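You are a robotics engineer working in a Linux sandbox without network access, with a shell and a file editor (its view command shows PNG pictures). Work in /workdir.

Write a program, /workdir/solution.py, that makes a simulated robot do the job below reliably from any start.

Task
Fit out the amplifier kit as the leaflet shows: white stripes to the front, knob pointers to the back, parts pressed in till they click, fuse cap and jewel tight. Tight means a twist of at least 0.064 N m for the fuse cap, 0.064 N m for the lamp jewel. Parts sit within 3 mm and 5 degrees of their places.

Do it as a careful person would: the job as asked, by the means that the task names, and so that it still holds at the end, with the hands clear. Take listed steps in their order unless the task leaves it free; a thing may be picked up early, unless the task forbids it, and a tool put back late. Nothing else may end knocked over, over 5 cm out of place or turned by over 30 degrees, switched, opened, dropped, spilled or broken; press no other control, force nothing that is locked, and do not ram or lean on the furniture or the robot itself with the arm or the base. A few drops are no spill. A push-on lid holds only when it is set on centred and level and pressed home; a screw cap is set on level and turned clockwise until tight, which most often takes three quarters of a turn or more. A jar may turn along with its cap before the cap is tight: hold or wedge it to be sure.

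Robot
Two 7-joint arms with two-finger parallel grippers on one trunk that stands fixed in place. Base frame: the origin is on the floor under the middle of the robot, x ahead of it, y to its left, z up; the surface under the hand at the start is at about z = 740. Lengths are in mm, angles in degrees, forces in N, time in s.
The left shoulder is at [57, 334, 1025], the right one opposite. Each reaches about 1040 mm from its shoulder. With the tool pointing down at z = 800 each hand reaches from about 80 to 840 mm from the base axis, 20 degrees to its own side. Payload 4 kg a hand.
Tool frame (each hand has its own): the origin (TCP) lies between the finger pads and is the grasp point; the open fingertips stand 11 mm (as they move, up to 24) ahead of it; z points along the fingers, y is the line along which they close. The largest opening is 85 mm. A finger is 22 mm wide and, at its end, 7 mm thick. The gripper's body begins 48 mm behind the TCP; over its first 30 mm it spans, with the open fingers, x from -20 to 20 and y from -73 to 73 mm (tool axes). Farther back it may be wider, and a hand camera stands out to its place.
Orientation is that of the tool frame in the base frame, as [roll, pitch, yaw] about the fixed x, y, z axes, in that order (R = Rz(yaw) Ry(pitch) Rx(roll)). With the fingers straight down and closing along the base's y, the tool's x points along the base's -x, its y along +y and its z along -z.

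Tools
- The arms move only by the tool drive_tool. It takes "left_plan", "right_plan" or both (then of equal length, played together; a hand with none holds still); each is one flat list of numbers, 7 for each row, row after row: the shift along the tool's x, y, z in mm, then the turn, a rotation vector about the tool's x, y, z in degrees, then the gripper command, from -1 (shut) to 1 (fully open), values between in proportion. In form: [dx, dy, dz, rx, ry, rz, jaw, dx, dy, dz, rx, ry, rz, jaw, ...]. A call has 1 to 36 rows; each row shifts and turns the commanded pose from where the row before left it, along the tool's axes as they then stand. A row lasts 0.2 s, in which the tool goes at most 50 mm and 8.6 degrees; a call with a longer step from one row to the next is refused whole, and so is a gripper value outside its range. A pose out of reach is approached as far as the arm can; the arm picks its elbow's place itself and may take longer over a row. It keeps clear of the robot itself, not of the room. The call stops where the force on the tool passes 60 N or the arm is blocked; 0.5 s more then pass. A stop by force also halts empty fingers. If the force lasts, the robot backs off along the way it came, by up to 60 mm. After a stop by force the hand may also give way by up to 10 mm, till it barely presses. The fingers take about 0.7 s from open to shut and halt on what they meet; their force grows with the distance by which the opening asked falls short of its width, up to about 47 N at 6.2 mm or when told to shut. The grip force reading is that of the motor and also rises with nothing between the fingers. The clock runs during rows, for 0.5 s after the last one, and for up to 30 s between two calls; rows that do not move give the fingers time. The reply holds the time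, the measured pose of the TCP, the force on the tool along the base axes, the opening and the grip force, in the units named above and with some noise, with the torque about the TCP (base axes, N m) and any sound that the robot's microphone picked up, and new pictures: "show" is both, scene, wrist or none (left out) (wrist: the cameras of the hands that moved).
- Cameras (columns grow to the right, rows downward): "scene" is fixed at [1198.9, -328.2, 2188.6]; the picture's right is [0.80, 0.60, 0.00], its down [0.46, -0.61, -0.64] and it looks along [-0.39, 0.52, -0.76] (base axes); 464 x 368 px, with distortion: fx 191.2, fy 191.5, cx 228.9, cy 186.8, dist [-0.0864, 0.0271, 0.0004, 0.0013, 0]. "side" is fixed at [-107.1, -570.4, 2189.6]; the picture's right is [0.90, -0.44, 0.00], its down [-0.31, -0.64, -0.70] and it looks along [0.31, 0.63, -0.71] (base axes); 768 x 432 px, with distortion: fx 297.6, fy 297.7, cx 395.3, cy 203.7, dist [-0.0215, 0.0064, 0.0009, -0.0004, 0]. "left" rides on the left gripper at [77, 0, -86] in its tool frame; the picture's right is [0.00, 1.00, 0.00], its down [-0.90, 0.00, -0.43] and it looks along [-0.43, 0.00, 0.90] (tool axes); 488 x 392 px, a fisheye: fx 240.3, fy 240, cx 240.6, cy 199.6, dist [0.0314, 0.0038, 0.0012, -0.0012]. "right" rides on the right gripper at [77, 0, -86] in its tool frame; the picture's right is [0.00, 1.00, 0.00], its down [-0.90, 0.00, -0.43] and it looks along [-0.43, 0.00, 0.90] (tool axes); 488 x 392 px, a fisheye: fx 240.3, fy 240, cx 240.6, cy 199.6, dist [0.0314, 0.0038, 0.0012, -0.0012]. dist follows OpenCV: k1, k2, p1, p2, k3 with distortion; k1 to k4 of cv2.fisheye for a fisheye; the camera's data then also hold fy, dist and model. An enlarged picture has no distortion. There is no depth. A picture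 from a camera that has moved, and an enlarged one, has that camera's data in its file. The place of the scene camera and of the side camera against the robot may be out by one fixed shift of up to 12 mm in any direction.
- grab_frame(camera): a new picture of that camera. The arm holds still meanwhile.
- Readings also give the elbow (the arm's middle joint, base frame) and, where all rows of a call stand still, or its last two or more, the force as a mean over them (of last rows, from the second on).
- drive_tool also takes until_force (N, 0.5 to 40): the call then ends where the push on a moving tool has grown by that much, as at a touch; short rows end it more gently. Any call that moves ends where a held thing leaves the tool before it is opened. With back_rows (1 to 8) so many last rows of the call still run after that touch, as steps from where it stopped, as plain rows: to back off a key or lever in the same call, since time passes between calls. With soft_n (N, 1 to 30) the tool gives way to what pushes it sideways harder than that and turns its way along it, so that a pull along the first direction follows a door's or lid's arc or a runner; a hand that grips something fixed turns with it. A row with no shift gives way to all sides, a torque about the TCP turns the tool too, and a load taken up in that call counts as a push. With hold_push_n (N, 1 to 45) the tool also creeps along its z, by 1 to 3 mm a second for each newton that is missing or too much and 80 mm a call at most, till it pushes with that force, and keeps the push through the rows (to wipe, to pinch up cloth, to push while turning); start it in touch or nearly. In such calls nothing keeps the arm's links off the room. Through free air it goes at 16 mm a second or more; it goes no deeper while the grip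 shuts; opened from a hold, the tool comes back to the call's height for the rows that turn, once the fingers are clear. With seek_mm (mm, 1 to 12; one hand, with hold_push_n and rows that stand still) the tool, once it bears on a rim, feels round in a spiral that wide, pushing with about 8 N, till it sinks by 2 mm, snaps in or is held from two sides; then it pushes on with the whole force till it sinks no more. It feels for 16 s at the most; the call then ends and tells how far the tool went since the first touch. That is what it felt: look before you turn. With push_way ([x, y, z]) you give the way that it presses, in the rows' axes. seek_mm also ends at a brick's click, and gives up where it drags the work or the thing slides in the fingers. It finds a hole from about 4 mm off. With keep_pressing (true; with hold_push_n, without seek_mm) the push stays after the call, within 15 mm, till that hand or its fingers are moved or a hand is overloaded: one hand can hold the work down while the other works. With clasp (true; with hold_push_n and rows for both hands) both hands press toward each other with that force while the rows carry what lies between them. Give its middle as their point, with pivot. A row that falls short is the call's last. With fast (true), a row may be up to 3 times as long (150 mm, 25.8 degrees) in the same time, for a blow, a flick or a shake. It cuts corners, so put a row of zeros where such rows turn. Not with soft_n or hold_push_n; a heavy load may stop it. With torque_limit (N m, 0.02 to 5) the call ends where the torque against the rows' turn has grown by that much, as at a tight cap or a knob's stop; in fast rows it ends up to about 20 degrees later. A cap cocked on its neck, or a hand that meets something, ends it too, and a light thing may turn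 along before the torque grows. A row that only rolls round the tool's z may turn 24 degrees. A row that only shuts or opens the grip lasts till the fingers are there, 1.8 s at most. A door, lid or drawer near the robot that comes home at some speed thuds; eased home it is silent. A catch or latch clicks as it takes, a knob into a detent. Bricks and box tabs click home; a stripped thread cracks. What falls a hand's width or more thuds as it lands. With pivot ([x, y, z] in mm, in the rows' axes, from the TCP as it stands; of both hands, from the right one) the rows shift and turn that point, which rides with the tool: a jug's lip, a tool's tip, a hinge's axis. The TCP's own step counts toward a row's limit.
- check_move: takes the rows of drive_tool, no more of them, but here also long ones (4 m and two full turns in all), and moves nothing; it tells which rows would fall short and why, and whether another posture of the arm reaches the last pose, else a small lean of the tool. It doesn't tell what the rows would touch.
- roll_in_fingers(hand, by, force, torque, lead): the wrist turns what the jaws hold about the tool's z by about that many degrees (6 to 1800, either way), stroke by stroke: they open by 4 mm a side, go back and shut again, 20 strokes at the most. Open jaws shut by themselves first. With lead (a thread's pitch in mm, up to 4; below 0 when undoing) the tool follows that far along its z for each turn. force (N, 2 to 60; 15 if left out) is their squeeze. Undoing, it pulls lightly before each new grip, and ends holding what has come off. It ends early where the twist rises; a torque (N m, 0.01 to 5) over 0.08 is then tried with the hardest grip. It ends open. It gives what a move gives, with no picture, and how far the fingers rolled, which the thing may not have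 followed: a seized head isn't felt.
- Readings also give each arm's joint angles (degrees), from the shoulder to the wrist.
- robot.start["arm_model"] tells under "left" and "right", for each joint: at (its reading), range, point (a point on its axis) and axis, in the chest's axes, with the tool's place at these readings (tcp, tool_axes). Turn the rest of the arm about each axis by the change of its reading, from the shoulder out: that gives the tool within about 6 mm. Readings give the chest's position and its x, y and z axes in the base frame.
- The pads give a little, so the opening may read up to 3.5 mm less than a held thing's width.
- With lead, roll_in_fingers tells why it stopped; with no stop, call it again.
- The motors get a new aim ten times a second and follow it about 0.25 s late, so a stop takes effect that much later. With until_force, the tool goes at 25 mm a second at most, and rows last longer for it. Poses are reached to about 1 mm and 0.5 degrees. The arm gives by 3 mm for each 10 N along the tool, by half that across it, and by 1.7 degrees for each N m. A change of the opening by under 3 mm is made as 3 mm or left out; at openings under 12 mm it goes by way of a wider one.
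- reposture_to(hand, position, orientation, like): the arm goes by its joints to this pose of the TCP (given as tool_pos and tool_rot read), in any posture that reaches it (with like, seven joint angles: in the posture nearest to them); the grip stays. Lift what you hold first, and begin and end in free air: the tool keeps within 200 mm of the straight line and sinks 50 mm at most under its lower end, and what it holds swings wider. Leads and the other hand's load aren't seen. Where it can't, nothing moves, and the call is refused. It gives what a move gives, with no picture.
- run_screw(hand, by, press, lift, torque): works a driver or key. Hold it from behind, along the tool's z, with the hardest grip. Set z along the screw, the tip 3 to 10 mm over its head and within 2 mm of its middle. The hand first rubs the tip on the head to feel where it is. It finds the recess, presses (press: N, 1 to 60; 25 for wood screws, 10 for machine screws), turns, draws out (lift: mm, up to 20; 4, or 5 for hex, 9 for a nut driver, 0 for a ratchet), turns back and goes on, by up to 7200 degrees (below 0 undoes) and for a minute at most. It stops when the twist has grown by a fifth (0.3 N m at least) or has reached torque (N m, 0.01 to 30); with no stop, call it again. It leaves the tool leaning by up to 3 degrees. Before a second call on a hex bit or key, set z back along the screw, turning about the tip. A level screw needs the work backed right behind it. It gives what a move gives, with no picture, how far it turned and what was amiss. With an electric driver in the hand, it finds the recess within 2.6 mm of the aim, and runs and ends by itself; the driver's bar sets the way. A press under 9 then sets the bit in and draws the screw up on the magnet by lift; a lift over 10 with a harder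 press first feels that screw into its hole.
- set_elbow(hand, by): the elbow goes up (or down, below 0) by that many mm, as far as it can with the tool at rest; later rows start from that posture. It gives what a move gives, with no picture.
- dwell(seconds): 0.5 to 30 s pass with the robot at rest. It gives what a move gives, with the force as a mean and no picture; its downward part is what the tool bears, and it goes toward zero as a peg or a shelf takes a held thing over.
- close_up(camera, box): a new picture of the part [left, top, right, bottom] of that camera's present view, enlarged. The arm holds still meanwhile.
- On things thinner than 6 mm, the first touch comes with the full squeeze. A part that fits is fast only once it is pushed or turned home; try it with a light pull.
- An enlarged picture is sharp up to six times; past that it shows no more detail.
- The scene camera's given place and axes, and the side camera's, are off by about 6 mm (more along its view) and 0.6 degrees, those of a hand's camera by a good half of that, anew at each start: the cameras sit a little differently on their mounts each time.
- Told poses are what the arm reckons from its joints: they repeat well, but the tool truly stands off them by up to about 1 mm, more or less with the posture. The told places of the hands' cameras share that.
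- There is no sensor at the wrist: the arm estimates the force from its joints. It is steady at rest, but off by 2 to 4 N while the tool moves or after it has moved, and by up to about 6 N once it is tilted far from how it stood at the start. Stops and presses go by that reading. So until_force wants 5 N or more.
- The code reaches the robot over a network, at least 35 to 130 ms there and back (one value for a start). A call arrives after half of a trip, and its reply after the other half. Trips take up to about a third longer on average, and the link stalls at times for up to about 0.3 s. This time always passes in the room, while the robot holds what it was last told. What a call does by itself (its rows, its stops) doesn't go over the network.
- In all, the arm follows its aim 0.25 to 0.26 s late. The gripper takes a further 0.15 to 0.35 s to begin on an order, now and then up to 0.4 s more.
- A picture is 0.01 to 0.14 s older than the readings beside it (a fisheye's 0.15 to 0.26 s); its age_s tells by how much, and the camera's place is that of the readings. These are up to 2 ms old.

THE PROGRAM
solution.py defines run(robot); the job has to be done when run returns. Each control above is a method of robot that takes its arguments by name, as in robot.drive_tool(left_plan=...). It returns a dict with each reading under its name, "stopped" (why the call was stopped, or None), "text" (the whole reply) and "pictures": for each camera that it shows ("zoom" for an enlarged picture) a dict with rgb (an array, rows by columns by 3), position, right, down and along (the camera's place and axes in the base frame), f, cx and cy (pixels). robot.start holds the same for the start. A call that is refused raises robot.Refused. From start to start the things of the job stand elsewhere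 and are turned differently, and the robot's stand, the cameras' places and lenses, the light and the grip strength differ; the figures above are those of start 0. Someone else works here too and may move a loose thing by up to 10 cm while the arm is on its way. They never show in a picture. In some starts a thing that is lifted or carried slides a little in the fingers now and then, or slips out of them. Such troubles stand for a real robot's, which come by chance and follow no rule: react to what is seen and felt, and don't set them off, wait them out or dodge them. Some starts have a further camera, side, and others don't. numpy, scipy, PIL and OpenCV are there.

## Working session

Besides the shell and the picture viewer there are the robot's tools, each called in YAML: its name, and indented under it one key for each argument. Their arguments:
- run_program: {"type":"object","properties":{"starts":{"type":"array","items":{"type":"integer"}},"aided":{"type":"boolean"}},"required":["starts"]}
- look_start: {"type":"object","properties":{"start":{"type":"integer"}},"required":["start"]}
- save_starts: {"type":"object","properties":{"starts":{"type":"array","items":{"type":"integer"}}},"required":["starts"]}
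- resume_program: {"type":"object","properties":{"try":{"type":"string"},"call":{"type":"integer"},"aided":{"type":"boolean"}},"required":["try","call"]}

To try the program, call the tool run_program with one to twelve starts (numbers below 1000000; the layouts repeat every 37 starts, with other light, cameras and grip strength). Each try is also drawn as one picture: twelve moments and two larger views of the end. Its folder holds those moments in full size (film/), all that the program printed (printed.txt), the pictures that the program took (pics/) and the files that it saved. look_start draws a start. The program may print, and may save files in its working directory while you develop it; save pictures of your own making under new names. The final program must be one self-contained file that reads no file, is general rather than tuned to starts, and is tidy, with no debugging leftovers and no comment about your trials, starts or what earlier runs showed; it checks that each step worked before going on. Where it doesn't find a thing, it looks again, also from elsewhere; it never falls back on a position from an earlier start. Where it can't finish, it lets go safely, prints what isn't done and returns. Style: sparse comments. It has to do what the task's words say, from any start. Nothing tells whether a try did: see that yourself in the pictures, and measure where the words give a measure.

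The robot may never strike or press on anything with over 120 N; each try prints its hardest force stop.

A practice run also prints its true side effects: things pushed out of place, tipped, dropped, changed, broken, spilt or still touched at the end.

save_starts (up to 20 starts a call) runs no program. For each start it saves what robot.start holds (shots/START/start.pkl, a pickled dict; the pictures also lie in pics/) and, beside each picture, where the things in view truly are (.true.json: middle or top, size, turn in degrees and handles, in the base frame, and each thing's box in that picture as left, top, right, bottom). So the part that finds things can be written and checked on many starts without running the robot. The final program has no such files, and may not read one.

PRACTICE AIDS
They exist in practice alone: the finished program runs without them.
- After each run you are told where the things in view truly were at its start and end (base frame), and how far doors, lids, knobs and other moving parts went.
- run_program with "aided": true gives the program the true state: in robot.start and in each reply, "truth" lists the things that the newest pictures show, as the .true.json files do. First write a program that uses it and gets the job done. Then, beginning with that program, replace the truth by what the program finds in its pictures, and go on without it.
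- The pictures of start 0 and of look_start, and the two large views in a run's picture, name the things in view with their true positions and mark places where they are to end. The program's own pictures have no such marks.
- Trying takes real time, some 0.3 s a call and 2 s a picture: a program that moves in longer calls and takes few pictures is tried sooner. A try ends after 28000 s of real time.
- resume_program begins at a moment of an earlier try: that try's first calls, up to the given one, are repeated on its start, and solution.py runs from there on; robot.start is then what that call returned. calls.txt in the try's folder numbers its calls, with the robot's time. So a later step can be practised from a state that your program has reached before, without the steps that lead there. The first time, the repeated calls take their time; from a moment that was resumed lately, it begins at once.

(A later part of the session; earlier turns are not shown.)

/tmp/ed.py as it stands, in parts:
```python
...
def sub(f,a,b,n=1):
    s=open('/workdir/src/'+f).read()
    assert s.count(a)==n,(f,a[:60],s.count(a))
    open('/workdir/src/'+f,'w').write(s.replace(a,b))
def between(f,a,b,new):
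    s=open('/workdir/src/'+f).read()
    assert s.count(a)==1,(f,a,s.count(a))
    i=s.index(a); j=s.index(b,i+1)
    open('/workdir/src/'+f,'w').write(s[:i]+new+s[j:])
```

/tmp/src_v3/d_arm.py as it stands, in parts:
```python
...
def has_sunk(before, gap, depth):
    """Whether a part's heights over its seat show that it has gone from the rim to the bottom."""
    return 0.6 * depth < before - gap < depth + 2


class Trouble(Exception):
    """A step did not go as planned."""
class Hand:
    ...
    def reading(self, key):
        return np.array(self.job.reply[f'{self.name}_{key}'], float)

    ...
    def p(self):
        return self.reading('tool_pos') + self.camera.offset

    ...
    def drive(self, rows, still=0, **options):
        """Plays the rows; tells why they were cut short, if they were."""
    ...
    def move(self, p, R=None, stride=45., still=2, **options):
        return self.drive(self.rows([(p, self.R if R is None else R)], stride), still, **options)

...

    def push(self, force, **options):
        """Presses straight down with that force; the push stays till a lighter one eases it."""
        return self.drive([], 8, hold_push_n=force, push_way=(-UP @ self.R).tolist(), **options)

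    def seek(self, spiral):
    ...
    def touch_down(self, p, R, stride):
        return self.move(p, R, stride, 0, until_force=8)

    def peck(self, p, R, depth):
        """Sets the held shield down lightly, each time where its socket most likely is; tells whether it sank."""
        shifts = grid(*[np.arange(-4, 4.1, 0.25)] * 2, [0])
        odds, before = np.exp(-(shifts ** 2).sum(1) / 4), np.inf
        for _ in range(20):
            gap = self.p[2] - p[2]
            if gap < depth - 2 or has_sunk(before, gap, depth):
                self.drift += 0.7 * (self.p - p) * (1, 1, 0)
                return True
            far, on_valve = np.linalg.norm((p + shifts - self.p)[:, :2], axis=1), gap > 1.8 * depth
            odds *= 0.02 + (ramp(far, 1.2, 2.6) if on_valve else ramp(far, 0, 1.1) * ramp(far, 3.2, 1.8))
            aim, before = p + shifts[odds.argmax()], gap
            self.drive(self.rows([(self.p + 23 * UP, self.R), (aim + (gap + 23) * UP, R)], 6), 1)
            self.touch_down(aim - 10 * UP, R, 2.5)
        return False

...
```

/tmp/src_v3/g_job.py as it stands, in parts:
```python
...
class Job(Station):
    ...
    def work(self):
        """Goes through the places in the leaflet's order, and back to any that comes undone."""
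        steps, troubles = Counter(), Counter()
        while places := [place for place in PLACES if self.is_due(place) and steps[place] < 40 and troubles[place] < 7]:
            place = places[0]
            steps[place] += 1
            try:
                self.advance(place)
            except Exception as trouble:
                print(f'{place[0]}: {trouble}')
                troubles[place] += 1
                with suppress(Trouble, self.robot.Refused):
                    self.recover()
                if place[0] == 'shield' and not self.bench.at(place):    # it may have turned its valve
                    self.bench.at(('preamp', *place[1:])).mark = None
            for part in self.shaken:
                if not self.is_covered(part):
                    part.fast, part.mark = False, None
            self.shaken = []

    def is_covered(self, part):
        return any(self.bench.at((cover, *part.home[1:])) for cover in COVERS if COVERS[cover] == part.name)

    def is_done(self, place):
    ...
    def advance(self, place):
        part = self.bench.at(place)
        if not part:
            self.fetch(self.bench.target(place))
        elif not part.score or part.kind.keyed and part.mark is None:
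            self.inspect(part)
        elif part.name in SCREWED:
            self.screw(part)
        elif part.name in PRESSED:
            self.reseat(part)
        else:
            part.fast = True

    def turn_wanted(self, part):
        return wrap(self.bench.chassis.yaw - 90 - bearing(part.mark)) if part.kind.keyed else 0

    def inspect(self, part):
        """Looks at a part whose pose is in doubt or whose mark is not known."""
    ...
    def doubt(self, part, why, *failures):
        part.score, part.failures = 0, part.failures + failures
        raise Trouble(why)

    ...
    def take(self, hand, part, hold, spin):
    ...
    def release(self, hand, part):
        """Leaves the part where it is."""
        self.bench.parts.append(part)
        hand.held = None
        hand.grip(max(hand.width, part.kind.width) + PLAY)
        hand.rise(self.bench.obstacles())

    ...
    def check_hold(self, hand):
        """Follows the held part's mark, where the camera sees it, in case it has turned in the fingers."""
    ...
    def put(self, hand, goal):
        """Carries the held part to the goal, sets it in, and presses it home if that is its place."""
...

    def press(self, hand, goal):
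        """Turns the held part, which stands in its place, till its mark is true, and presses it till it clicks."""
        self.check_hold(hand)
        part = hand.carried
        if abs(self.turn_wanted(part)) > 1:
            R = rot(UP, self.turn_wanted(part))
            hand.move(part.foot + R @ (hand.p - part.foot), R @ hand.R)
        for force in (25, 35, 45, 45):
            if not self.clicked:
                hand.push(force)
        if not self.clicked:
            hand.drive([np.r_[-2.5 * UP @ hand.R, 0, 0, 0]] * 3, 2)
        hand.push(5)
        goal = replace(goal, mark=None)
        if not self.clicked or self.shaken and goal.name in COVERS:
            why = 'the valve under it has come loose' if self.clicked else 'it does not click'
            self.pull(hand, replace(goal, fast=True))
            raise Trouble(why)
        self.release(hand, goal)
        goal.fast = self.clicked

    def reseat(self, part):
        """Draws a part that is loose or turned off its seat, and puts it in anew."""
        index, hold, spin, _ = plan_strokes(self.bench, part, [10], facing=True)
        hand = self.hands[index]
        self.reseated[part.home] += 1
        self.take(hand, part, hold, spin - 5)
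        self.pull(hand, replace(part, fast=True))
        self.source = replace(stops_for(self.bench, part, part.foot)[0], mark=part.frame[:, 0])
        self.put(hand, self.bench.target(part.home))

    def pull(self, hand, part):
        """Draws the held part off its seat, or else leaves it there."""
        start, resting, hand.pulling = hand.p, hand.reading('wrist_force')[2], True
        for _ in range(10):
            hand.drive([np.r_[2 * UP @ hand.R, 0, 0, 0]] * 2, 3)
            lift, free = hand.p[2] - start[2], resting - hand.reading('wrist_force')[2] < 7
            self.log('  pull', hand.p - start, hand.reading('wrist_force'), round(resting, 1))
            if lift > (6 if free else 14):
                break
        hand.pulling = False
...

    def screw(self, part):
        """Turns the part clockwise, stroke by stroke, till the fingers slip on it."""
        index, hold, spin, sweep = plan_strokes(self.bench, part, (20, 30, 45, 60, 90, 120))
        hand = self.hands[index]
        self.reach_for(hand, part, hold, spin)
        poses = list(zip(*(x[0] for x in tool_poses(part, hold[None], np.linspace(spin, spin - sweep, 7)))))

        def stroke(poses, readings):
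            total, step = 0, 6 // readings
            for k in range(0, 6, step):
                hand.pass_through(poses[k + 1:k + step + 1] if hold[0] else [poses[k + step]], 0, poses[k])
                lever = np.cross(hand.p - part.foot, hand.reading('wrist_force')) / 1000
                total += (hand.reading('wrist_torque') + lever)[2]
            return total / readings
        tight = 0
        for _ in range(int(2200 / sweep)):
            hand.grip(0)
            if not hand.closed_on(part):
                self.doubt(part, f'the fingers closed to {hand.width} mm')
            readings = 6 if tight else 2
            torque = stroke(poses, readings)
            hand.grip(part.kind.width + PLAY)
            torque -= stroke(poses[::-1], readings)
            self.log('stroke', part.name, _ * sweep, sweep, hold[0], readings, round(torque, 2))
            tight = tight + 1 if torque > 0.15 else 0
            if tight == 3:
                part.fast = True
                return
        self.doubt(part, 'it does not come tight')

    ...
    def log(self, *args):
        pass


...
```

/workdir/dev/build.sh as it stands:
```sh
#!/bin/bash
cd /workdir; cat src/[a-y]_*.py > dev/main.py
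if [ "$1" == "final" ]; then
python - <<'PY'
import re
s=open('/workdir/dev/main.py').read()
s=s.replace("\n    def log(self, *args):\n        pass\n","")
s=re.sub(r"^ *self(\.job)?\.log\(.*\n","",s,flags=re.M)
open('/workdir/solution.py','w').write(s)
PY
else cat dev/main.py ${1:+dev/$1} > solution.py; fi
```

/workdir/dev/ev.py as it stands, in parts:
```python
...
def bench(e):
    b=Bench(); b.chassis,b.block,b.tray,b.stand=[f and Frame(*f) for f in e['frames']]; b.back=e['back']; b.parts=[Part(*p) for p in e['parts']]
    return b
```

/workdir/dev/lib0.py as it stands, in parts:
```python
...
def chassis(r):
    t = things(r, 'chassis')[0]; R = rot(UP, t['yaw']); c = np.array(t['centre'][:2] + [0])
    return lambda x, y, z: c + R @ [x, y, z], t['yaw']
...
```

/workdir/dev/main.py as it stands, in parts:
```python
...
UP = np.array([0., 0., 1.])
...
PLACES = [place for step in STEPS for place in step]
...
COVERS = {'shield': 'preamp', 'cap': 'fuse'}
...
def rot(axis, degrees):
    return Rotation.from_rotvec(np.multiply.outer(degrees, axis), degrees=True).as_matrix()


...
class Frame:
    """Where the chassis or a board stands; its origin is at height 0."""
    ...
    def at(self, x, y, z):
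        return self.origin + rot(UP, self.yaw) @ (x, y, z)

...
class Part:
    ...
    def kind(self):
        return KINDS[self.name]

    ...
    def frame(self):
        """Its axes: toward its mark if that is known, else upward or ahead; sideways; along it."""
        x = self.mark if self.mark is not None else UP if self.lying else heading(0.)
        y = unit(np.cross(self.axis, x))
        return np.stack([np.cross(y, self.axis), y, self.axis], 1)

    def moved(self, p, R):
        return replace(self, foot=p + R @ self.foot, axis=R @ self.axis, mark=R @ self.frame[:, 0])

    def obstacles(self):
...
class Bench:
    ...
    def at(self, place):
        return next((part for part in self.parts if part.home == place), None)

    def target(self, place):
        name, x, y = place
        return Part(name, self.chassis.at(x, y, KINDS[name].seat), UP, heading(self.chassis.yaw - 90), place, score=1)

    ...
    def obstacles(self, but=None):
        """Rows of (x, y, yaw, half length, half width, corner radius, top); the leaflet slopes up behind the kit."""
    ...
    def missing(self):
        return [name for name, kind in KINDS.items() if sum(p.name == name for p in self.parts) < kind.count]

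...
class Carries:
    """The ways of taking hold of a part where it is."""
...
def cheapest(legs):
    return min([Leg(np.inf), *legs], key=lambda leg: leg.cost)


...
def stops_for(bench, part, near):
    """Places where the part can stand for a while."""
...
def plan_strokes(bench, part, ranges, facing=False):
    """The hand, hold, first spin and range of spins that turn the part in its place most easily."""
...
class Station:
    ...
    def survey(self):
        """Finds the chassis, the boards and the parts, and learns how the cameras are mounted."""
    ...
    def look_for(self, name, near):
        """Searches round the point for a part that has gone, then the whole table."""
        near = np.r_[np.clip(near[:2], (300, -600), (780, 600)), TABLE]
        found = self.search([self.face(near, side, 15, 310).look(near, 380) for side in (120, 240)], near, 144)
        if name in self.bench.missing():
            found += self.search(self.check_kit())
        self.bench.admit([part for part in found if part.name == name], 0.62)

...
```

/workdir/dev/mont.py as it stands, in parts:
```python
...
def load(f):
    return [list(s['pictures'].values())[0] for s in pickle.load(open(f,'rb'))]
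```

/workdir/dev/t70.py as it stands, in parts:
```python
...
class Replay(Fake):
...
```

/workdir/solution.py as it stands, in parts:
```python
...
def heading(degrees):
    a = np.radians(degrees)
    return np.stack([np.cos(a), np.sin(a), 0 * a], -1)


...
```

```bash
cd /workdir; ls runs/0[34][0-9]*/log.txt | awk -F/ '{print substr($2,1,3)}' | sort | uniq -c | tr '\n' ' '; echo; grep -H -E "pop" runs/03[7-9]*/log.txt runs/04*/log.txt | cut -c6-170; grep -H -E "SHAKEN|RESEAT|come off|loose|not click" runs/03[7-9]*/log.txt runs/04*/log.txt | cut -c6-130; grep -h "" runs/04[89]*/printed.txt runs/05[245]*/printed.txt | cut -c1-60 | sort | uniq -c | sort -rn | head -20; grep -h "  pull" runs/035_start14/log.txt | head -30
```

```text
      8 030       1 031       1 032       1 033       8 034       8 035       1 036       8 037       8 038       8 040       8 042       8 044       1 045       1 046       8 047 
037_start11/log.txt: 159  276.9    drive [584.2 146.5 879.1] F [ 1.8  1.4 -1.6] w 36.9 pop 
037_start12/log.txt: 827 1455.3    drive [676.6 130.2 862.5] F [0.2 0.2 1. ] w 19.2 pop 
037_start16/log.txt: 163  289.9    drive [610.4 -80.3 890.1] F [ 3.3 -0.6  1.1] w 36.9 pop 
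037_start17/log.txt: 158  289.4    drive [624.7  25.7 882.7] F [0.2 0.  1.4] w 36.8 pop 
037_start3/log.txt: 193  353.6    drive [ 635.3 -180.   890. ] F [ 1.2 -0.6  1.2] w 36.7 pop 
037_start8/log.txt: 193  389.3    drive [ 460.9 -188.5  878.5] F [ 1.8  0.2 -0.4] w 36.8 pop 
038_start61/log.txt: 169  300.3    drive [594.   -2.1 890.2] F [0.9 1.3 0.8] w 36.9 pop 
038_start63/log.txt: 167  299.9    drive [ 658.6 -100.9  878.9] F [-1.2 -1.4 -0.8] w 36.9 pop 
038_start66/log.txt: 172  315.6    drive [588.7 -98.2 871.3] F [1.  2.  0.3] w 37.0 pop 
038_start66/log.txt: 175  320.3    drive [588.7 -98.  883.4] F [ 0.8  2.1 -0.2] w 37.0 pop 
038_start66/log.txt: 199  355.4    drive [591.7 -27.2 879.3] F [-0.1 -0.5 -0.2] w 37.0 pop 
038_start66/log.txt: 438  768.8    drive [521.   63.8 900.7] F [ 1.8  4.3 -1.7] w 36.0 pop 
038_start66/log.txt: 457  812.1    drive [525.4  64.  877.9] F [-0.1  1.4 -1.2] w 36.0 pop 
038_start66/log.txt: 514  904.4    drive [524.6   4.2 870.9] F [ 0.7  0.3 -0.7] w 26.7 pop 
038_start69/log.txt: 250  413.1    drive [571.6  51.1 862.7] F [-0.9 -2.8  1.4] w 26.7 pop 
040_start67/log.txt: 164  277.4    drive [575.3 -84.1 878.8] F [1.3 0.5 1.3] w 36.8 pop 
040_start74/log.txt: 180  350.1    drive [621.8 -49.1 882.8] F [-0.5  0.4  0.4] w 36.4 pop 
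040_start78/log.txt: 172  339.0    drive [578.3 -80.1 871.2] F [-0.5 -1.2  3.6] w 36.7 pop 
040_start78/log.txt: 205  395.1    drive [581.   -9.  880.1] F [-0.1 -1.9 -0.2] w 42.3 pop 
040_start92/log.txt: 923 1611.8    drive [498.  222.3 838.8] F [0.7 4.1 1.3] w 19.6 pop 
042_start103/log.txt: 169  308.4    drive [589.4 -99.8 890.2] F [0.1 0.6 0. ] w 36.7 pop 
042_start124/log.txt: 166  308.9    drive [538.7   8.2 883.4] F [ 0.5 -0.5  0.5] w 36.7 pop 
042_start124/log.txt: 789 1404.0    drive [690.2 -80.  876.9] F [ 0.6 -1.7  0.4] w 32.8 pop 
042_start134/log.txt: 361  671.0    drive [790.5 136.  872.2] F [-1.7 -0.1 -1.6] w 32.8 pop 
044_start119/log.txt: 619 1134.0    drive [ 436.  -123.6  870.5] F [-1.2 -2.3 -0.6] w 26.7 pop 
044_start120/log.txt: 245  424.4    drive [592.4 -44.9 882.8] F [0.2 1.1 0.1] w 36.7 pop 
044_start122/log.txt: 216  380.9    drive [583.6 146.5 878.9] F [-0.2  0.5 -0.8] w 36.9 pop 
044_start135/log.txt: 168  292.6    drive [593.3  -3.1 883.1] F [ 0.8 -0.6  0.9] w 36.9 pop 
037_start11/log.txt: 151  263.3 RESEAT ('output', 72, 64) True
037_start12/log.txt: 812 1430.8 RESEAT ('knob', 90, -66) True
037_start16/log.txt: 151  261.2 RESEAT ('output', 72, 64) True
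037_start17/log.txt: 145  259.4 RESEAT ('output', 0, 64) True
037_start3/log.txt: 180  324.4 RESEAT ('output', 72, 64) True
037_start8/log.txt: 183  365.4 RESEAT ('output', 72, 64) True
038_start61/log.txt: 156  271.3 RESEAT ('output', 72, 64) True
038_start63/log.txt: 156  272.6 RESEAT ('output', 72, 64) True
038_start66/log.txt: 162  289.8 RESEAT ('output', 72, 64) True
038_start66/log.txt: 188  338.1 SHAKEN [('output', 72, 64), ('output', 0, 64)]
038_start66/log.txt: 191  341.8 RESEAT ('output', 0, 64) False
038_start66/log.txt: 457  812.1 SAID shield: the valve under it has come loose
038_start66/log.txt: 479  855.7 RESEAT ('preamp', -90, -4) False
038_start66/log.txt: 506  892.2 RESEAT ('preamp', -30, -4) False
038_start69/log.txt: 238  384.1 RESEAT ('preamp', -90, -4) True
040_start67/log.txt: 152  248.9 RESEAT ('output', 72, 64) True
040_start74/log.txt: 166  319.0 RESEAT ('output', 72, 64) True
040_start78/log.txt: 162  313.8 RESEAT ('output', 0, 64) True
040_start78/log.txt: 188  361.1 SHAKEN [('output', 0, 64), ('rectifier', -72, 64)]
040_start78/log.txt: 191  363.8 RESEAT ('rectifier', -72, 64) False
040_start92/log.txt: 914 1598.8 RESEAT ('knob', 90, -66) True
042_start103/log.txt: 157  280.3 RESEAT ('output', 72, 64) True
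042_start124/log.txt: 157  292.8 RESEAT ('output', 0, 64) True
042_start124/log.txt: 778 1386.1 RESEAT ('capacitor', 160, -8) True
042_start134/log.txt: 351  655.0 RESEAT ('capacitor', 160, -8) True
042_start134/log.txt:1130 1937.4 RESEAT ('knob', 90, -66) True
042_start134/log.txt:1153 1978.8 SAID knob: it does not come off
044_start119/log.txt: 608 1110.3 RESEAT ('preamp', 90, -4) True
044_start120/log.txt: 236  409.2 RESEAT ('output', 0, 64) True
044_start122/log.txt: 208  368.2 RESEAT ('output', 72, 64) True
044_start135/log.txt: 156  264.1 RESEAT ('output', 72, 64) True
      8 knob: it is not where it was
      8 capacitor: it is not where it was
      4 preamp: its mark is not to be seen
      3 preamp: it is not where it was
      3 knob: it does not come off
      2 shield: the right hand was stopped: stopped in row 6 (right 
      2 jewel: it is not where it was
      1 shield: the right hand was stopped: stopped in row 7 (right 
      1 shield: the right hand was stopped: stopped in row 10 (right
      1 shield: it is not where it was
      1 shield: it does not come off
      1 preamp: the left hand was stopped: stopped in row 11 (left h
      1 preamp: the fingers closed to 18.1 mm
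      1 output: it is not where it was
      1 knob: the right hand was stopped: stopped in row 6 (right ha
      1 jewel: the right hand was stopped: stopped in row 6 (right h
      1 capacitor: the left hand was stopped: stopped in row 8 (left
      1 capacitor: the left hand was stopped: stopped in row 6 (left
      1 capacitor: the left hand was stopped: stopped in row 4 (left
      1 capacitor: the left arm cannot get there: it found no way th
 138  264.3   pull [0. 0. 0.] [ 1.5 -1.  -9.5] 1.1
 139  265.8   pull [0.  0.  0.1] [  2.9  -1.9 -16.3] 1.1
 140  267.4   pull [ 0.6  0.2 12.5] [ 0.2 -1.6 -0.3] 1.1
 190  350.8   pull [0. 0. 0.] [ 2.   0.  -8.7] 1.8
 191  352.4   pull [0.1 0.2 8.2] [ 0.  -1.1 -1.4] 1.8
 296  519.8   pull [0.  0.1 0. ] [  0.8  -1.5 -10.3] 1.7
 297  521.4   pull [0.1 0.  7.4] [ 0.9 -0.5 -0.9] 1.7
 369  636.6   pull [0.  0.1 0. ] [  0.3  -1.9 -10.8] 0.9
 370  638.1   pull [0.3 0.  8.5] [ 0.4 -1.3  0.4] 0.9
 573  986.8   pull [-0.1 -0.1  1.1] [-1.  -1.2  0.6] 4.5
 574  988.4   pull [0.1 0.1 5.6] [ 0.7 -0.1  1. ] 4.5
 575  989.9   pull [0.2 0.1 9.9] [2.3 0.1 2.2] 4.5
 604 1043.8   pull [0.  0.  0.1] [  1.3  -1.4 -10.2] 1.4
 605 1045.5   pull [ 0.7 -0.1  8.6] [ 1.2 -1.5  0.4] 1.4
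 631 1077.3   pull [0. 0. 0.] [ 0.  -2.  -8.6] 0.8
 632 1078.9   pull [0. 0. 0.] [  1.4  -3.  -16.3] 0.8
 633 1080.4   pull [ 0.4 -0.2 12.1] [-0.2 -0.4 -0.9] 0.8
 736 1269.2   pull [0.  0.1 1.9] [ 0.6 -0.6  0.4] 5.5
 737 1270.8   pull [0.1 0.  6.3] [ 0.4 -1.2  2.7] 5.5
 766 1321.2   pull [-0.1  0.   0. ] [  0.4  -1.6 -11.8] -0.1
 767 1322.9   pull [0.7 0.  8.2] [ 1.6 -1.2 -0.8] -0.1
 793 1356.7   pull [0. 0. 0.] [  1.5  -2.3 -11.1] 0.7
 794 1358.2   pull [ 0.6 -0.1  8.4] [ 0.4 -1.  -0.5] 0.7
 880 1499.6   pull [ 0.1 -0.1  0. ] [ 4.1  4.7 -1.4] 4.4
 881 1501.2   pull [0.1 0.  0. ] [ 4.   3.  -6.2] 4.4
 882 1502.7   pull [ 0.1 -0.1  0. ] [  4.5   4.6 -13.7] 4.4
 883 1504.3   pull [ 0.1 -0.1  0. ] [  6.1   6.2 -19.4] 4.4
 884 1505.8   pull [ 0.1 -0.1  0. ] [  7.6   7.7 -22.7] 4.4
 885 1507.4   pull [0.1 0.  0. ] [  9.5   8.5 -23. ] 4.4
 886 1508.9   pull [-0.1 -0.1  0.1] [ 11.2  10.4 -23.8] 4.4
```

```bash
cd /workdir; cat > /tmp/e3.py <<'EOF'
exec(open('/tmp/ed.py').read())
sub('d_arm.py','''    def push(self, force, **options):
        """Presses straight down with that force; the push stays till a lighter one eases it."""
        return self.drive([], 8, hold_push_n=force, push_way=(-UP @ self.R).tolist(), **options)
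''','''    def push(self, force, way=-UP, **options):
        """Presses that way with that force; the push stays till a lighter one eases it."""
        return self.drive([], 8, hold_push_n=force, push_way=(way @ self.R).tolist(), **options)
''')
sub('d_arm.py',"if gap < depth - 2 or has_sunk(before, gap, depth):","if gap < 0.55 * depth or has_sunk(before, gap, depth):")
sub('g_job.py',"if not self.is_covered(part):","if not self.cover_on(part):")
sub('g_job.py','''    def is_covered(self, part):
        return any(self.bench.at((cover, *part.home[1:])) for cover in COVERS if COVERS[cover] == part.name)
''','''    def cover_on(self, part):
        return next((other for other in self.bench.parts if COVERS.get(other.name) == part.name and other.upright
                     and np.linalg.norm((other.foot - part.foot)[:2]) < 10), None)
''')
sub('g_job.py','''            self.fetch(self.bench.target(place))
        elif not part.score or''','''            self.fetch(self.bench.target(place))
        elif self.astray:
            self.look_for(*self.astray.popitem())
        elif cover := self.cover_on(part):
            self.uncover(cover) if cover.score else self.inspect(cover)
        elif not part.score or''')
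between('g_job.py','''    def press(self, hand, goal):''','''    def screw(self, part):''','''    def press(self, hand, goal):
        """Turns the held part, which stands in its place, till its mark is true, and presses it till it clicks."""
        def valve_popped():
            return goal.name == 'shield' and self.shaken
        self.check_hold(hand)
        part = hand.carried
        if abs(self.turn_wanted(part)) > 1:
            R = rot(UP, self.turn_wanted(part))
            hand.move(part.foot + R @ (hand.p - part.foot), R @ hand.R)
        for force in (25, 35, 45, 45):
            if not self.clicked and not valve_popped():
                hand.push(force)
        if not self.clicked and not valve_popped():
            hand.drive([np.r_[-2.5 * UP @ hand.R, 0, 0, 0]] * 3, 2)
        hand.push(5)
        goal = replace(goal, mark=None)
        if valve_popped():
            self.bench.at(('preamp', *goal.home[1:])).fast, self.shaken = False, []
            self.pull(hand, replace(goal, fast=True))
            raise Trouble('the valve under it has come loose')
        if not self.clicked:
            self.pull(hand, replace(goal, fast=True))
            raise Trouble('it does not click')
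        self.release(hand, goal)
        goal.fast = self.clicked

    def reseat(self, part):
        """Draws a part that is loose or turned off its seat, and puts it in anew."""
        index, hold, spin, _ = plan_strokes(self.bench, part, [10], facing=True)
        hand = self.hands[index]
        self.reseated[part.home] += 1
        self.take(hand, part, hold, spin - 5)
        self.pull(hand, replace(part, fast=True), self.reseated[part.home] > 3)
        self.source = replace(stops_for(self.bench, part, part.foot)[0], mark=part.frame[:, 0])
        self.put(hand, self.bench.target(part.home))

    def uncover(self, shield):
        """Takes the shield off a valve that needs work, and stands it on the mat."""
        carries = Carries(shield, self.bench.obstacles(shield))
        leg = cheapest(carries.leg(stop, 0) for stop in stops_for(self.bench, shield, shield.foot))
        if not leg.part:
            self.doubt(shield, 'no grip reaches its shield')
        hand = self.hands[leg.hand]
        self.take(hand, shield, leg.hold, leg.spin)
        self.pull(hand, replace(shield, fast=True), True)
        self.source = leg.goal
        self.put(hand, leg.goal)

    def pull(self, hand, part, hard=False):
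        """Draws the held part off its seat, or else leaves it there; a hard pull lets the hand spring up."""
        start, resting, hand.pulling = hand.p, min(hand.reading('wrist_force')[2], 1), True
        for force in [0] * 10 + [25, 32, 40] * hard:
            if force:
                hand.push(force, UP)
            hand.drive([np.r_[2 * UP @ hand.R, 0, 0, 0]] * 2, 3)
            lift = hand.p[2] - start[2]
            free = lift > 6 and resting - hand.reading('wrist_force')[2] < 7
            self.log('  pull', hand.p - start, hand.reading('wrist_force'), round(resting, 1))
            if free or lift > 14:
                break
        hand.pulling = False
        if not free:
            hand.move(start, stride=4)
            hand.push(5)
            self.release(hand, replace(part, mark=None))
            raise Trouble('it does not come off')

''')
EOF
python /tmp/e3.py; dev/build.sh; cd dev; sed -n '1,/^def watch/p' t70.py | sed '$d' > t72.py; cat >> t72.py <<'EOF'
import pickle
job=Job(Replay(sys.argv[2])); job.survey(); b=job.bench
pickle.dump(dict(cams=[(h.camera.fix,h.camera.offset,h.camera.cast,h.misses) for h in job.hands],frames=[(f.origin,f.yaw) for f in (b.chassis,b.block,b.tray,b.stand)],back=b.back,
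  parts=[(p.name,p.foot,p.axis,p.mark,p.home,p.fast,p.score) for p in b.parts if not p.kind.plug]),open('/workdir/dev/state_%s.pkl'%sys.argv[2],'wb'))
print(b.chassis,[(p.name,p.foot.round(1),round(float(p.score),2)) for p in b.parts if p.name=='shield'],b.missing())
EOF
python t72.py main.py 055_start202651
cat > x_j.py <<'EOF'

FORCE_OLD=True
def restore(job):
    s=pickle.load(open('/workdir/dev/state_055_start202651.pkl','rb')); b=job.bench
    for h,c in zip(job.hands,s['cams']): h.camera.fix,h.camera.offset,h.camera.cast,h.misses=c
    b.chassis,b.block,b.tray,b.stand=[Frame(*f) for f in s['frames']]; b.back=s['back']
    b.parts=[Part(*p) for p in s['parts']]+[replace(b.target(p),fast=True) for p in PLACES[:9]]
    job.source=min((p for p in b.parts if p.name=='shield'),key=lambda p:p.foot[0]); b.parts.remove(job.source)
    h=job.hands[1]; h.opening=0
    h.held=Part('shield',h.p-67.1*UP,UP).moved(-h.p@h.R,h.R.T); h.held.foot=h.held.foot*(1,0,1)
Job.survey=restore
_due=Job.is_due
Job.is_due=lambda job,place: place[0] in ('preamp','shield') and (place[0]=='preamp' or place[1]<0) and _due(job,place)
_fetch=Job.fetch
def fetch(job,target):
    h=job.hands[1]
    if not h.held: return _fetch(job,target)
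    if not FORCE_OLD: return job.put(h,target)
    R=h.R; p=np.r_[h.p[:2],863.]
    h.touch_down(p+20*UP,R,45); h.touch_down(p-15*UP,R,2.5)
    for f in (25,35,45,45):
        if not job.clicked: h.push(f)
    job.press(h,target)
Job.fetch=fetch
_run2=run
def run(robot):
    robot.start['pictures']={h:robot.grab_frame(camera=h)['pictures'][h] for h in ('left','right')}
    global print
    p0=print
    def print(*a,**k):
        if not (a and str(a[0]).startswith('Not done') and 'preamp' not in a[0] and 'shield at -' not in a[0]): p0(*a,**k)
    _run2(robot)
EOF
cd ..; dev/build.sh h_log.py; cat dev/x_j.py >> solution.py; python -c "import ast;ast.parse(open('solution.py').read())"
```

```text
Frame(origin=array([589.45680154,  28.54796013,   0.        ]), yaw=np.float64(-88.88069488023923)) [('shield', array([ 749.4, -247. ,  746. ]), 1.38), ('shield', array([ 750.9, -313. ,  746. ]), 1.34), ('shield', array([ 686. , -380.1,  746. ]), 1.3), ('shield', array([ 752., -379.,  746.]), 0.93)] []
```

resume_program:
  try: "055_start202651"
  call: 407
  aided: true

```text
start 202651: the program ran to its end; ended at 940 s after 130 calls; force stops 0; side effects: none; picture: runs/059_start202651/film.png
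truly, at the start (base frame, mm): amplifier chassis middle [589.0, 28.0, 799.0], turned -89.0 degrees; output valve middle [710.0, 426.0, 795.0], turned -68.0 degrees; output valve middle [716.0, 294.0, 795.0], turned -123.0 degrees; rectifier valve middle [713.0, 360.0, 797.0], turned -38.0 degrees; plug-in capacitor middle [726.0, 516.0, 757.0], turned -90.0 degrees; plug-in capacitor middle [650.0, 291.0, 782.0], turned -58.0 degrees; preamp valve middle [647.0, 357.0, 781.0], turned -138.0 degrees; preamp valve middle [578.0, 420.0, 781.0], turned -78.0 degrees; preamp valve middle [581.0, 354.0, 781.0], turned -48.0 degrees; preamp valve middle [584.0, 288.0, 781.0], turned -113.0 degrees; valve shield middle [750.0, -247.0, 786.0], turned -89.0 degrees; valve shield middle [751.0, -313.0, 786.0], turned -89.0 degrees; valve shield middle [752.0, -379.0, 786.0], turned -89.0 degrees; valve shield middle [686.0, -380.0, 786.0], turned -89.0 degrees; control knob middle [686.0, -244.0, 755.0], turned -64.0 degrees; control knob middle [697.0, -286.0, 755.0], turned -129.0 degrees
truly, at the end (base frame, mm): amplifier chassis middle [589.0, 28.0, 799.0], turned -89.0 degrees; output valve middle [653.0, 29.0, 847.0], turned -89.0 degrees; output valve middle [655.0, -43.0, 847.0], turned -91.0 degrees; rectifier valve middle [652.0, 101.0, 850.0], turned -89.0 degrees; plug-in capacitor middle [585.0, -132.0, 835.0], turned -89.0 degrees; plug-in capacitor middle [578.0, 188.0, 835.0], turned -89.0 degrees; preamp valve middle [586.0, -2.0, 834.0], turned -89.0 degrees; preamp valve middle [585.0, 58.0, 834.0], turned -90.0 degrees; preamp valve middle [584.0, 118.0, 834.0], turned -89.0 degrees; preamp valve middle [587.0, -62.0, 834.0], turned -89.0 degrees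; valve shield middle [750.0, -247.0, 786.0], turned -89.0 degrees; valve shield middle [585.0, 58.0, 836.0], turned 95.0 degrees; valve shield middle [752.0, -379.0, 786.0], turned -89.0 degrees; valve shield middle [584.0, 118.0, 836.0], turned -87.0 degrees; control knob middle [686.0, -244.0, 755.0], turned -64.0 degrees; control knob middle [697.0, -286.0, 755.0], turned -129.0 degrees
shield: it does not come off
```

```bash
cd /workdir; cut -c1-170 runs/059_start202651/log.txt | grep -v -E "aim|hold w|reach" | head -90; sed -i 's/^FORCE_OLD=True/FORCE_OLD=False/' solution.py
```

```text
   2  698.5    drive until=8 [584.4 119.  874.7] F [0.1 0.3 0.8] w 35.6  the force on the tool changed by as much as w
   3  700.6    drive hold_=25 [584.8 119.1 874.5] F [-3.2 -3.7 25. ] w 35.6  
   4  702.8    drive hold_=35 [585.6 120.  873.8] F [-4.2 -1.8 35.3] w 35.6  
   5  705.0    drive hold_=45 [584.2 118.5 846.1] F [-9.2 -7.4 42.3] w 35.6 pop, snap 
   6  707.2    drive hold_=5 [584.1 118.1 846.2] F [-3.8 -1.7  3.6] w 35.6  
   7  708.8   pull [ 0.  -0.1  0.1] [-2.2 -1.5 -0.1] 1
   8  710.3   pull [ 0.  -0.1  0.1] [  0.7  -0.8 -11.1] 1
   9  711.9   pull [ 0.  -0.1  0.1] [  2.3  -0.1 -13.5] 1
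  10  713.5   pull [ 0.  -0.1  0.1] [  4.3   1.4 -14.3] 1
  11  715.1   pull [ 0.1 -0.1  0.1] [  6.    2.8 -15.1] 1
  12  716.7   pull [ 0.1 -0.1  0.2] [  7.8   4.4 -15.9] 1
  13  718.2   pull [ 0.1 -0.1  0.2] [ 10.    6.1 -16.4] 1
  14  719.8   pull [ 0.2 -0.1  0.2] [ 12.2   7.6 -17.3] 1
  15  721.9    drive [584.3 118.1 846.4] F [ 2.8  0.9 -4.9] w 35.6  the arm was blocked; the commanded pose is no
  15  721.9   pull [0.2 0.  0.2] [ 2.8  0.9 -4.9] 1
  16  723.5   pull [ 0.2 -0.1  0.3] [  3.7   2.1 -10.2] 1
  18  726.8    drive hold_=5 [584.2 118.  846.5] F [ 1.3 -0.4  4.3] w 35.6  
  21  732.2 SAID shield: it does not come off
  21  732.2 RECOVER
  27  737.3  chassis True Frame(origin=array([589.46,  28.55,   0.  ]), yaw=np.float64(-88.88069488023923))
  36  758.6   took w 36.0
  37  760.2   pull [0. 0. 0.] [ 3.5 -3.6 -6.1] 0.4
  38  761.8   pull [0.  0.1 0. ] [  5.6  -4.5 -12.5] 0.4
  39  763.3    drive [582.3 118.4 875.1] F [ 0.  -2.4 -0.8] w 36.0 pop 
  39  763.3   pull [-0.5  0.9 11.9] [ 0.  -2.4 -0.8] 0.4
  45  774.2    drive until=8 [400.2 134.8 807. ] F [ 0.5 -2.1  0.6] w 36.0  the force on the tool changed by as much as w
  45  774.2   set_in True off [0.8 0.4 0.3]
  47  777.4 RESEAT ('preamp', -90, -4) False
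  54  791.9   took w 26.8
  55  793.5   pull [-0.1  0.2  3.2] [ 0.5 -2.3 -0.1] 1
  56  795.0   pull [-0.1  0.1  7.2] [ 1.2 -2.9 -1.8] 1
  64  805.3    drive until=8 [583.6 117.8 862.6] F [ 0.4 -1.3 -0.1] w 26.8  the force on the tool changed by as much as w
  64  805.3   set_in True off [0.1 0.2 0.2]
  66  807.5    drive hold_=25 [584.2 117.1 861.4] F [-5.9  1.  24.3] w 26.8 snap 
  67  809.7    drive hold_=5 [584.2 117.2 861.5] F [ 0.3 -2.7  4.4] w 26.8  
  72  816.2  mark preamp (-90, -4) 1 err [-0.3  0.5 -0.2] tilt 0/0 dyaw 0 wanted -0.0
  72  816.2 DONE ('preamp', -90, -4)
  78  822.6  examine shield 0.00->1.32 [400.3 135.3 780. ] [0. 0. 1.] err [-0.7  0.3  0. ] tilt 0/0
  78  822.6 LEG shield [400. 135. 780.] L [ 0. 20. 64.] spin 0.0 cost 0 ('shield', -90, -4) 215
  84  837.5   took w 36.9
  91  855.4    drive until=8 [583.5 117.4 864.8] F [-0.7 -0.9  0.1] w 36.9  the force on the tool changed by as much as w
  91  855.4   set_in True off [ 1.  -0.5  1.7]
  92  857.6    drive hold_=25 [582.8 117.2 863.4] F [-6.7  3.3 25.6] w 36.9 snap 
  93  859.8    drive hold_=5 [582.8 117.2 863.5] F [-0.7 -0.3  4.7] w 36.9  
  95  863.1 DONE ('shield', -90, -4)
  95  863.1 LEG shield [ 751. -313.  786.] R [ 0. 20. 64.] spin 320.0 cost 2 ('shield', -30, -4) 270
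 105  885.3   took w 36.0
 113  903.6    drive until=8 [584.9  58.3 878.2] F [-0.5  0.8  0.8] w 36.0  the force on the tool changed by as much as w
 115  908.6    drive until=8 [586.4  59.1 878. ] F [0.3 1.1 1.4] w 36.0  the force on the tool changed by as much as w
 117  913.7    drive until=8 [584.8  59.6 877.9] F [-0.8  1.  -0.1] w 36.0  the force on the tool changed by as much as w
 119  919.9    drive until=8 [585.6  57.5 864.3] F [-1.   0.6 -0.4] w 36.0  the force on the tool changed by as much as w
 119  919.9   set_in True off [ 0.2 -1.4  1.4]
 120  922.1    drive hold_=25 [585.7  58.3 863.9] F [-6.1 -5.5 25.3] w 36.0  
 121  924.2    drive hold_=35 [585.4  57.8 863.2] F [-9.4 -7.6 33.9] w 36.0 snap 
 122  926.4    drive hold_=5 [585.4  57.7 863.3] F [-2.8 -1.3  3.9] w 36.0  
 124  929.8 DONE ('shield', -30, -4)
 128  939.8 end 388 cpu 4 MB 188
```

resume_program:
  try: "055_start202651"
  call: 407
  aided: true

```text
start 202651: the program ran to its end; ended at 877 s after 85 calls; force stops 0; side effects: none; picture: runs/060_start202651/film.png
truly, at the start (base frame, mm): amplifier chassis middle [589.0, 28.0, 799.0], turned -89.0 degrees; output valve middle [710.0, 426.0, 795.0], turned -68.0 degrees; output valve middle [716.0, 294.0, 795.0], turned -123.0 degrees; rectifier valve middle [713.0, 360.0, 797.0], turned -38.0 degrees; plug-in capacitor middle [726.0, 516.0, 757.0], turned -90.0 degrees; plug-in capacitor middle [650.0, 291.0, 782.0], turned -58.0 degrees; preamp valve middle [647.0, 357.0, 781.0], turned -138.0 degrees; preamp valve middle [578.0, 420.0, 781.0], turned -78.0 degrees; preamp valve middle [581.0, 354.0, 781.0], turned -48.0 degrees; preamp valve middle [584.0, 288.0, 781.0], turned -113.0 degrees;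 valve shield middle [750.0, -247.0, 786.0], turned -89.0 degrees; valve shield middle [751.0, -313.0, 786.0], turned -89.0 degrees; valve shield middle [752.0, -379.0, 786.0], turned -89.0 degrees; valve shield middle [686.0, -380.0, 786.0], turned -89.0 degrees; control knob middle [686.0, -244.0, 755.0], turned -64.0 degrees; control knob middle [697.0, -286.0, 755.0], turned -129.0 degrees
truly, at the end (base frame, mm): amplifier chassis middle [589.0, 28.0, 799.0], turned -89.0 degrees; output valve middle [653.0, 29.0, 847.0], turned -89.0 degrees; output valve middle [655.0, -43.0, 847.0], turned -91.0 degrees; rectifier valve middle [652.0, 101.0, 850.0], turned -89.0 degrees; plug-in capacitor middle [585.0, -132.0, 835.0], turned -89.0 degrees; plug-in capacitor middle [578.0, 188.0, 835.0], turned -89.0 degrees; preamp valve middle [586.0, -2.0, 834.0], turned -89.0 degrees; preamp valve middle [585.0, 58.0, 834.0], turned -90.0 degrees; preamp valve middle [584.0, 118.0, 834.0], turned -89.0 degrees; preamp valve middle [587.0, -62.0, 834.0], turned -89.0 degrees; valve shield middle [750.0, -247.0, 786.0], turned -89.0 degrees; valve shield middle [585.0, 58.0, 836.0], turned 93.0 degrees; valve shield middle [752.0, -379.0, 786.0], turned -89.0 degrees; valve shield middle [584.0, 118.0, 836.0], turned -88.0 degrees; control knob middle [686.0, -244.0, 755.0], turned -64.0 degrees; control knob middle [697.0, -286.0, 755.0], turned -129.0 degrees
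shield: the right hand falls short of its pose
```

```bash
cd /workdir; cut -c1-130 runs/060_start202651/log.txt | grep -v -E "hold w|reach" | head -40; dev/build.sh final; cp solution.py dev/final_v4.py; md5sum solution.py; awk 'length>121' solution.py | wc -l; python -m pyflakes solution.py 2>&1 | head
```

```text
   4  704.3    reposture right [ 527.64   71.4  1069.26]
   7  709.0 SAID shield: the right hand falls short of its pose
   7  709.0 RECOVER
  14  724.7    drive until=8 [ 686.3 -379.4  805.3] F [-0.4 -0.1  1.2] w 35.6  the force on the tool changed by as much as w
  14  724.7   set_in True off [-0.1  0.4 -7.8]
  24  743.6  chassis True Frame(origin=array([589.46,  28.55,   0.  ]), yaw=np.float64(-88.88069488023923))
  27  746.6  mark preamp (-90, -4) 1 err [-0.3  0.5 -0.2] tilt 0/0 dyaw -0 wanted 0.3
  27  746.6 DONE ('preamp', -90, -4)
  34  761.0  examine shield 0.00->1.37 [ 686.9 -378.6  786. ] [0. 0. 1.] err [-0.1  0.4  0. ] tilt 0/0
  34  761.0 LEG shield [ 687. -379.  786.] R [ 4. 20. 64.] spin 15.0 cost 2 ('shield', -90, -4) 93
  40  774.7   took w 35.6
  44  784.4   aim [ 0.34 -0.03] fresh 2 err [ 1.7 -0.1 -0.2] tilt 0/0
  46  790.1    drive until=8 [584.9 119.3 896.4] F [-1.4  0.   0.8] w 35.6  the force on the tool changed by as much as w
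  47  793.1    drive until=8 [584.6 118.8 878.4] F [-0.6  1.2 -0.6] w 35.6  the force on the tool changed by as much as w
  49  796.7    drive until=8 [585.2 119.7 896.8] F [-0.4  0.8  1. ] w 35.6  the force on the tool changed by as much as w
  51  803.2    drive until=8 [584.1 117.5 878.4] F [-0.2  0.5  2.5] w 35.6  the force on the tool changed by as much as w
  53  808.3    drive until=8 [584.9 117.5 878.4] F [-0.7  0.3  0.6] w 35.6  the force on the tool changed by as much as w
  55  814.5    drive until=8 [582.7 118.2 864.7] F [-0.4  0.4  0.5] w 35.6  the force on the tool changed by as much as w
  55  814.5   set_in True off [-2.2 -1.   1.4]
  56  816.6    drive hold_=25 [582.5 117.6 863.6] F [ -8.1 -10.1  26.6] w 35.6 snap 
  57  818.8    drive hold_=5 [582.5 117.6 863.6] F [-5.1 -3.5  4.7] w 35.6  
  59  822.6 DONE ('shield', -90, -4)
  59  822.6 LEG shield [ 751. -313.  786.] R [ 0. 20. 64.] spin 320.0 cost 2 ('shield', -30, -4) 201
  67  839.3   took w 36.0
  71  848.9   aim [-1.44 -0.6 ] fresh 3 err [-0.5 -0.8  0.1] tilt 0/0
  74  857.6    drive until=8 [584.5  57.9 864.1] F [0.8 0.7 2.7] w 36.0  the force on the tool changed by as much as w
  74  857.6   set_in True off [ 0.6 -0.8  1.1]
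  75  859.8    drive hold_=25 [585.   58.3 863.8] F [-3.6 -3.5 24.7] w 36.0  
  76  862.0    drive hold_=35 [585.   57.8 862.6] F [-7.3 -6.9 35.6] w 36.0 snap 
  77  864.1    drive hold_=5 [585.   57.7 862.6] F [0.5 0.3 4.5] w 36.0  
  79  867.3 DONE ('shield', -30, -4)
  83  877.4 end 272 cpu 3 MB 183
b05b433680d3c03675a48bf61dbb3e0c  solution.py
0
python3.13: No module named pyflakes
```

```bash
cd /workdir; sed -i "s/h.held=Part('shield',h.p-67.1\*UP,UP)/h.held=Part('shield',h.p-67.1*UP,UP,heading(b.chassis.yaw-90))/; s/^FORCE_OLD=True/FORCE_OLD=False/; s/place\[1\]<0/place[1]<-50/" dev/x_j.py; dev/build.sh h_log.py; cat dev/x_j.py >> solution.py; grep -c "heading(b.chassis.yaw-90))" solution.py
```

```text
1
```

resume_program:
  try: "055_start202651"
  call: 407
  aided: true

```text
start 202651: the program ran to its end; ended at 741 s after 23 calls; force stops 0; side effects: none; picture: runs/061_start202651/film.png
truly, at the start (base frame, mm): amplifier chassis middle [589.0, 28.0, 799.0], turned -89.0 degrees; output valve middle [710.0, 426.0, 795.0], turned -68.0 degrees; output valve middle [716.0, 294.0, 795.0], turned -123.0 degrees; rectifier valve middle [713.0, 360.0, 797.0], turned -38.0 degrees; plug-in capacitor middle [726.0, 516.0, 757.0], turned -90.0 degrees; plug-in capacitor middle [650.0, 291.0, 782.0], turned -58.0 degrees; preamp valve middle [647.0, 357.0, 781.0], turned -138.0 degrees; preamp valve middle [578.0, 420.0, 781.0], turned -78.0 degrees; preamp valve middle [581.0, 354.0, 781.0], turned -48.0 degrees; preamp valve middle [584.0, 288.0, 781.0], turned -113.0 degrees; valve shield middle [750.0, -247.0, 786.0], turned -89.0 degrees; valve shield middle [751.0, -313.0, 786.0], turned -89.0 degrees; valve shield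 middle [752.0, -379.0, 786.0], turned -89.0 degrees; valve shield middle [686.0, -380.0, 786.0], turned -89.0 degrees; control knob middle [686.0, -244.0, 755.0], turned -64.0 degrees; control knob middle [697.0, -286.0, 755.0], turned -129.0 degrees
truly, at the end (base frame, mm): amplifier chassis middle [589.0, 28.0, 799.0], turned -89.0 degrees; output valve middle [653.0, 29.0, 847.0], turned -89.0 degrees; output valve middle [655.0, -43.0, 847.0], turned -91.0 degrees; rectifier valve middle [652.0, 101.0, 850.0], turned -89.0 degrees; plug-in capacitor middle [585.0, -132.0, 835.0], turned -89.0 degrees; plug-in capacitor middle [578.0, 188.0, 835.0], turned -89.0 degrees; preamp valve middle [586.0, -2.0, 834.0], turned -89.0 degrees; preamp valve middle [585.0, 58.0, 834.0], turned -90.0 degrees; preamp valve middle [584.0, 118.0, 834.0], turned -89.0 degrees; preamp valve middle [587.0, -62.0, 834.0], turned -89.0 degrees; valve shield middle [750.0, -247.0, 786.0], turned -89.0 degrees; valve shield middle [751.0, -313.0, 786.0], turned -89.0 degrees; valve shield middle [752.0, -379.0, 786.0], turned -89.0 degrees; valve shield middle [584.0, 118.0, 836.0], turned 92.0 degrees; control knob middle [686.0, -244.0, 755.0], turned -64.0 degrees; control knob middle [697.0, -286.0, 755.0], turned -129.0 degrees
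Not done: the shield at -30, -4 mm on the chassis
```

```bash
cd /workdir; cut -c1-130 runs/061_start202651/log.txt | grep -v -E "hold w|reach" | head -30; cp dev/final_v4.py solution.py; md5sum solution.py
```

```text
   3  694.1   aim [ 0.   -0.04] fresh 3 err [2.  0.1 3.7] tilt 0/0
   6  701.8    drive until=8 [584.4 118.6 874.8] F [-0.7  0.6  0.6] w 35.6  the force on the tool changed by as much as w
   8  705.3    drive until=8 [584.1 119.5 892.8] F [0.8 1.  0.5] w 35.6  the force on the tool changed by as much as w
  10  712.0    drive until=8 [585.  117.1 874.5] F [-0.1  1.1  0.6] w 35.6  the force on the tool changed by as much as w
  12  715.4    drive until=8 [585.2 118.5 893. ] F [-0.4  0.   0.5] w 35.6  the force on the tool changed by as much as w
  14  723.1    drive until=8 [583.1 117.4 861. ] F [-0.9  0.3  1.6] w 35.6  the force on the tool changed by as much as w
  14  723.1   set_in True off [-1.5 -1.5 -2.1]
  15  725.2    drive hold_=25 [582.6 117.5 859.8] F [-4.9 -2.1 24.9] w 35.6 snap 
  16  727.4    drive hold_=5 [582.7 117.5 859.8] F [-1.1  2.2  4.3] w 35.6  
  18  731.0 DONE ('shield', -90, -4)
  21  741.3 SAID Not done: the shield at -30, -4 mm on the chassis
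  21  741.3 end 89 cpu 1 MB 107
b05b433680d3c03675a48bf61dbb3e0c  solution.py
```

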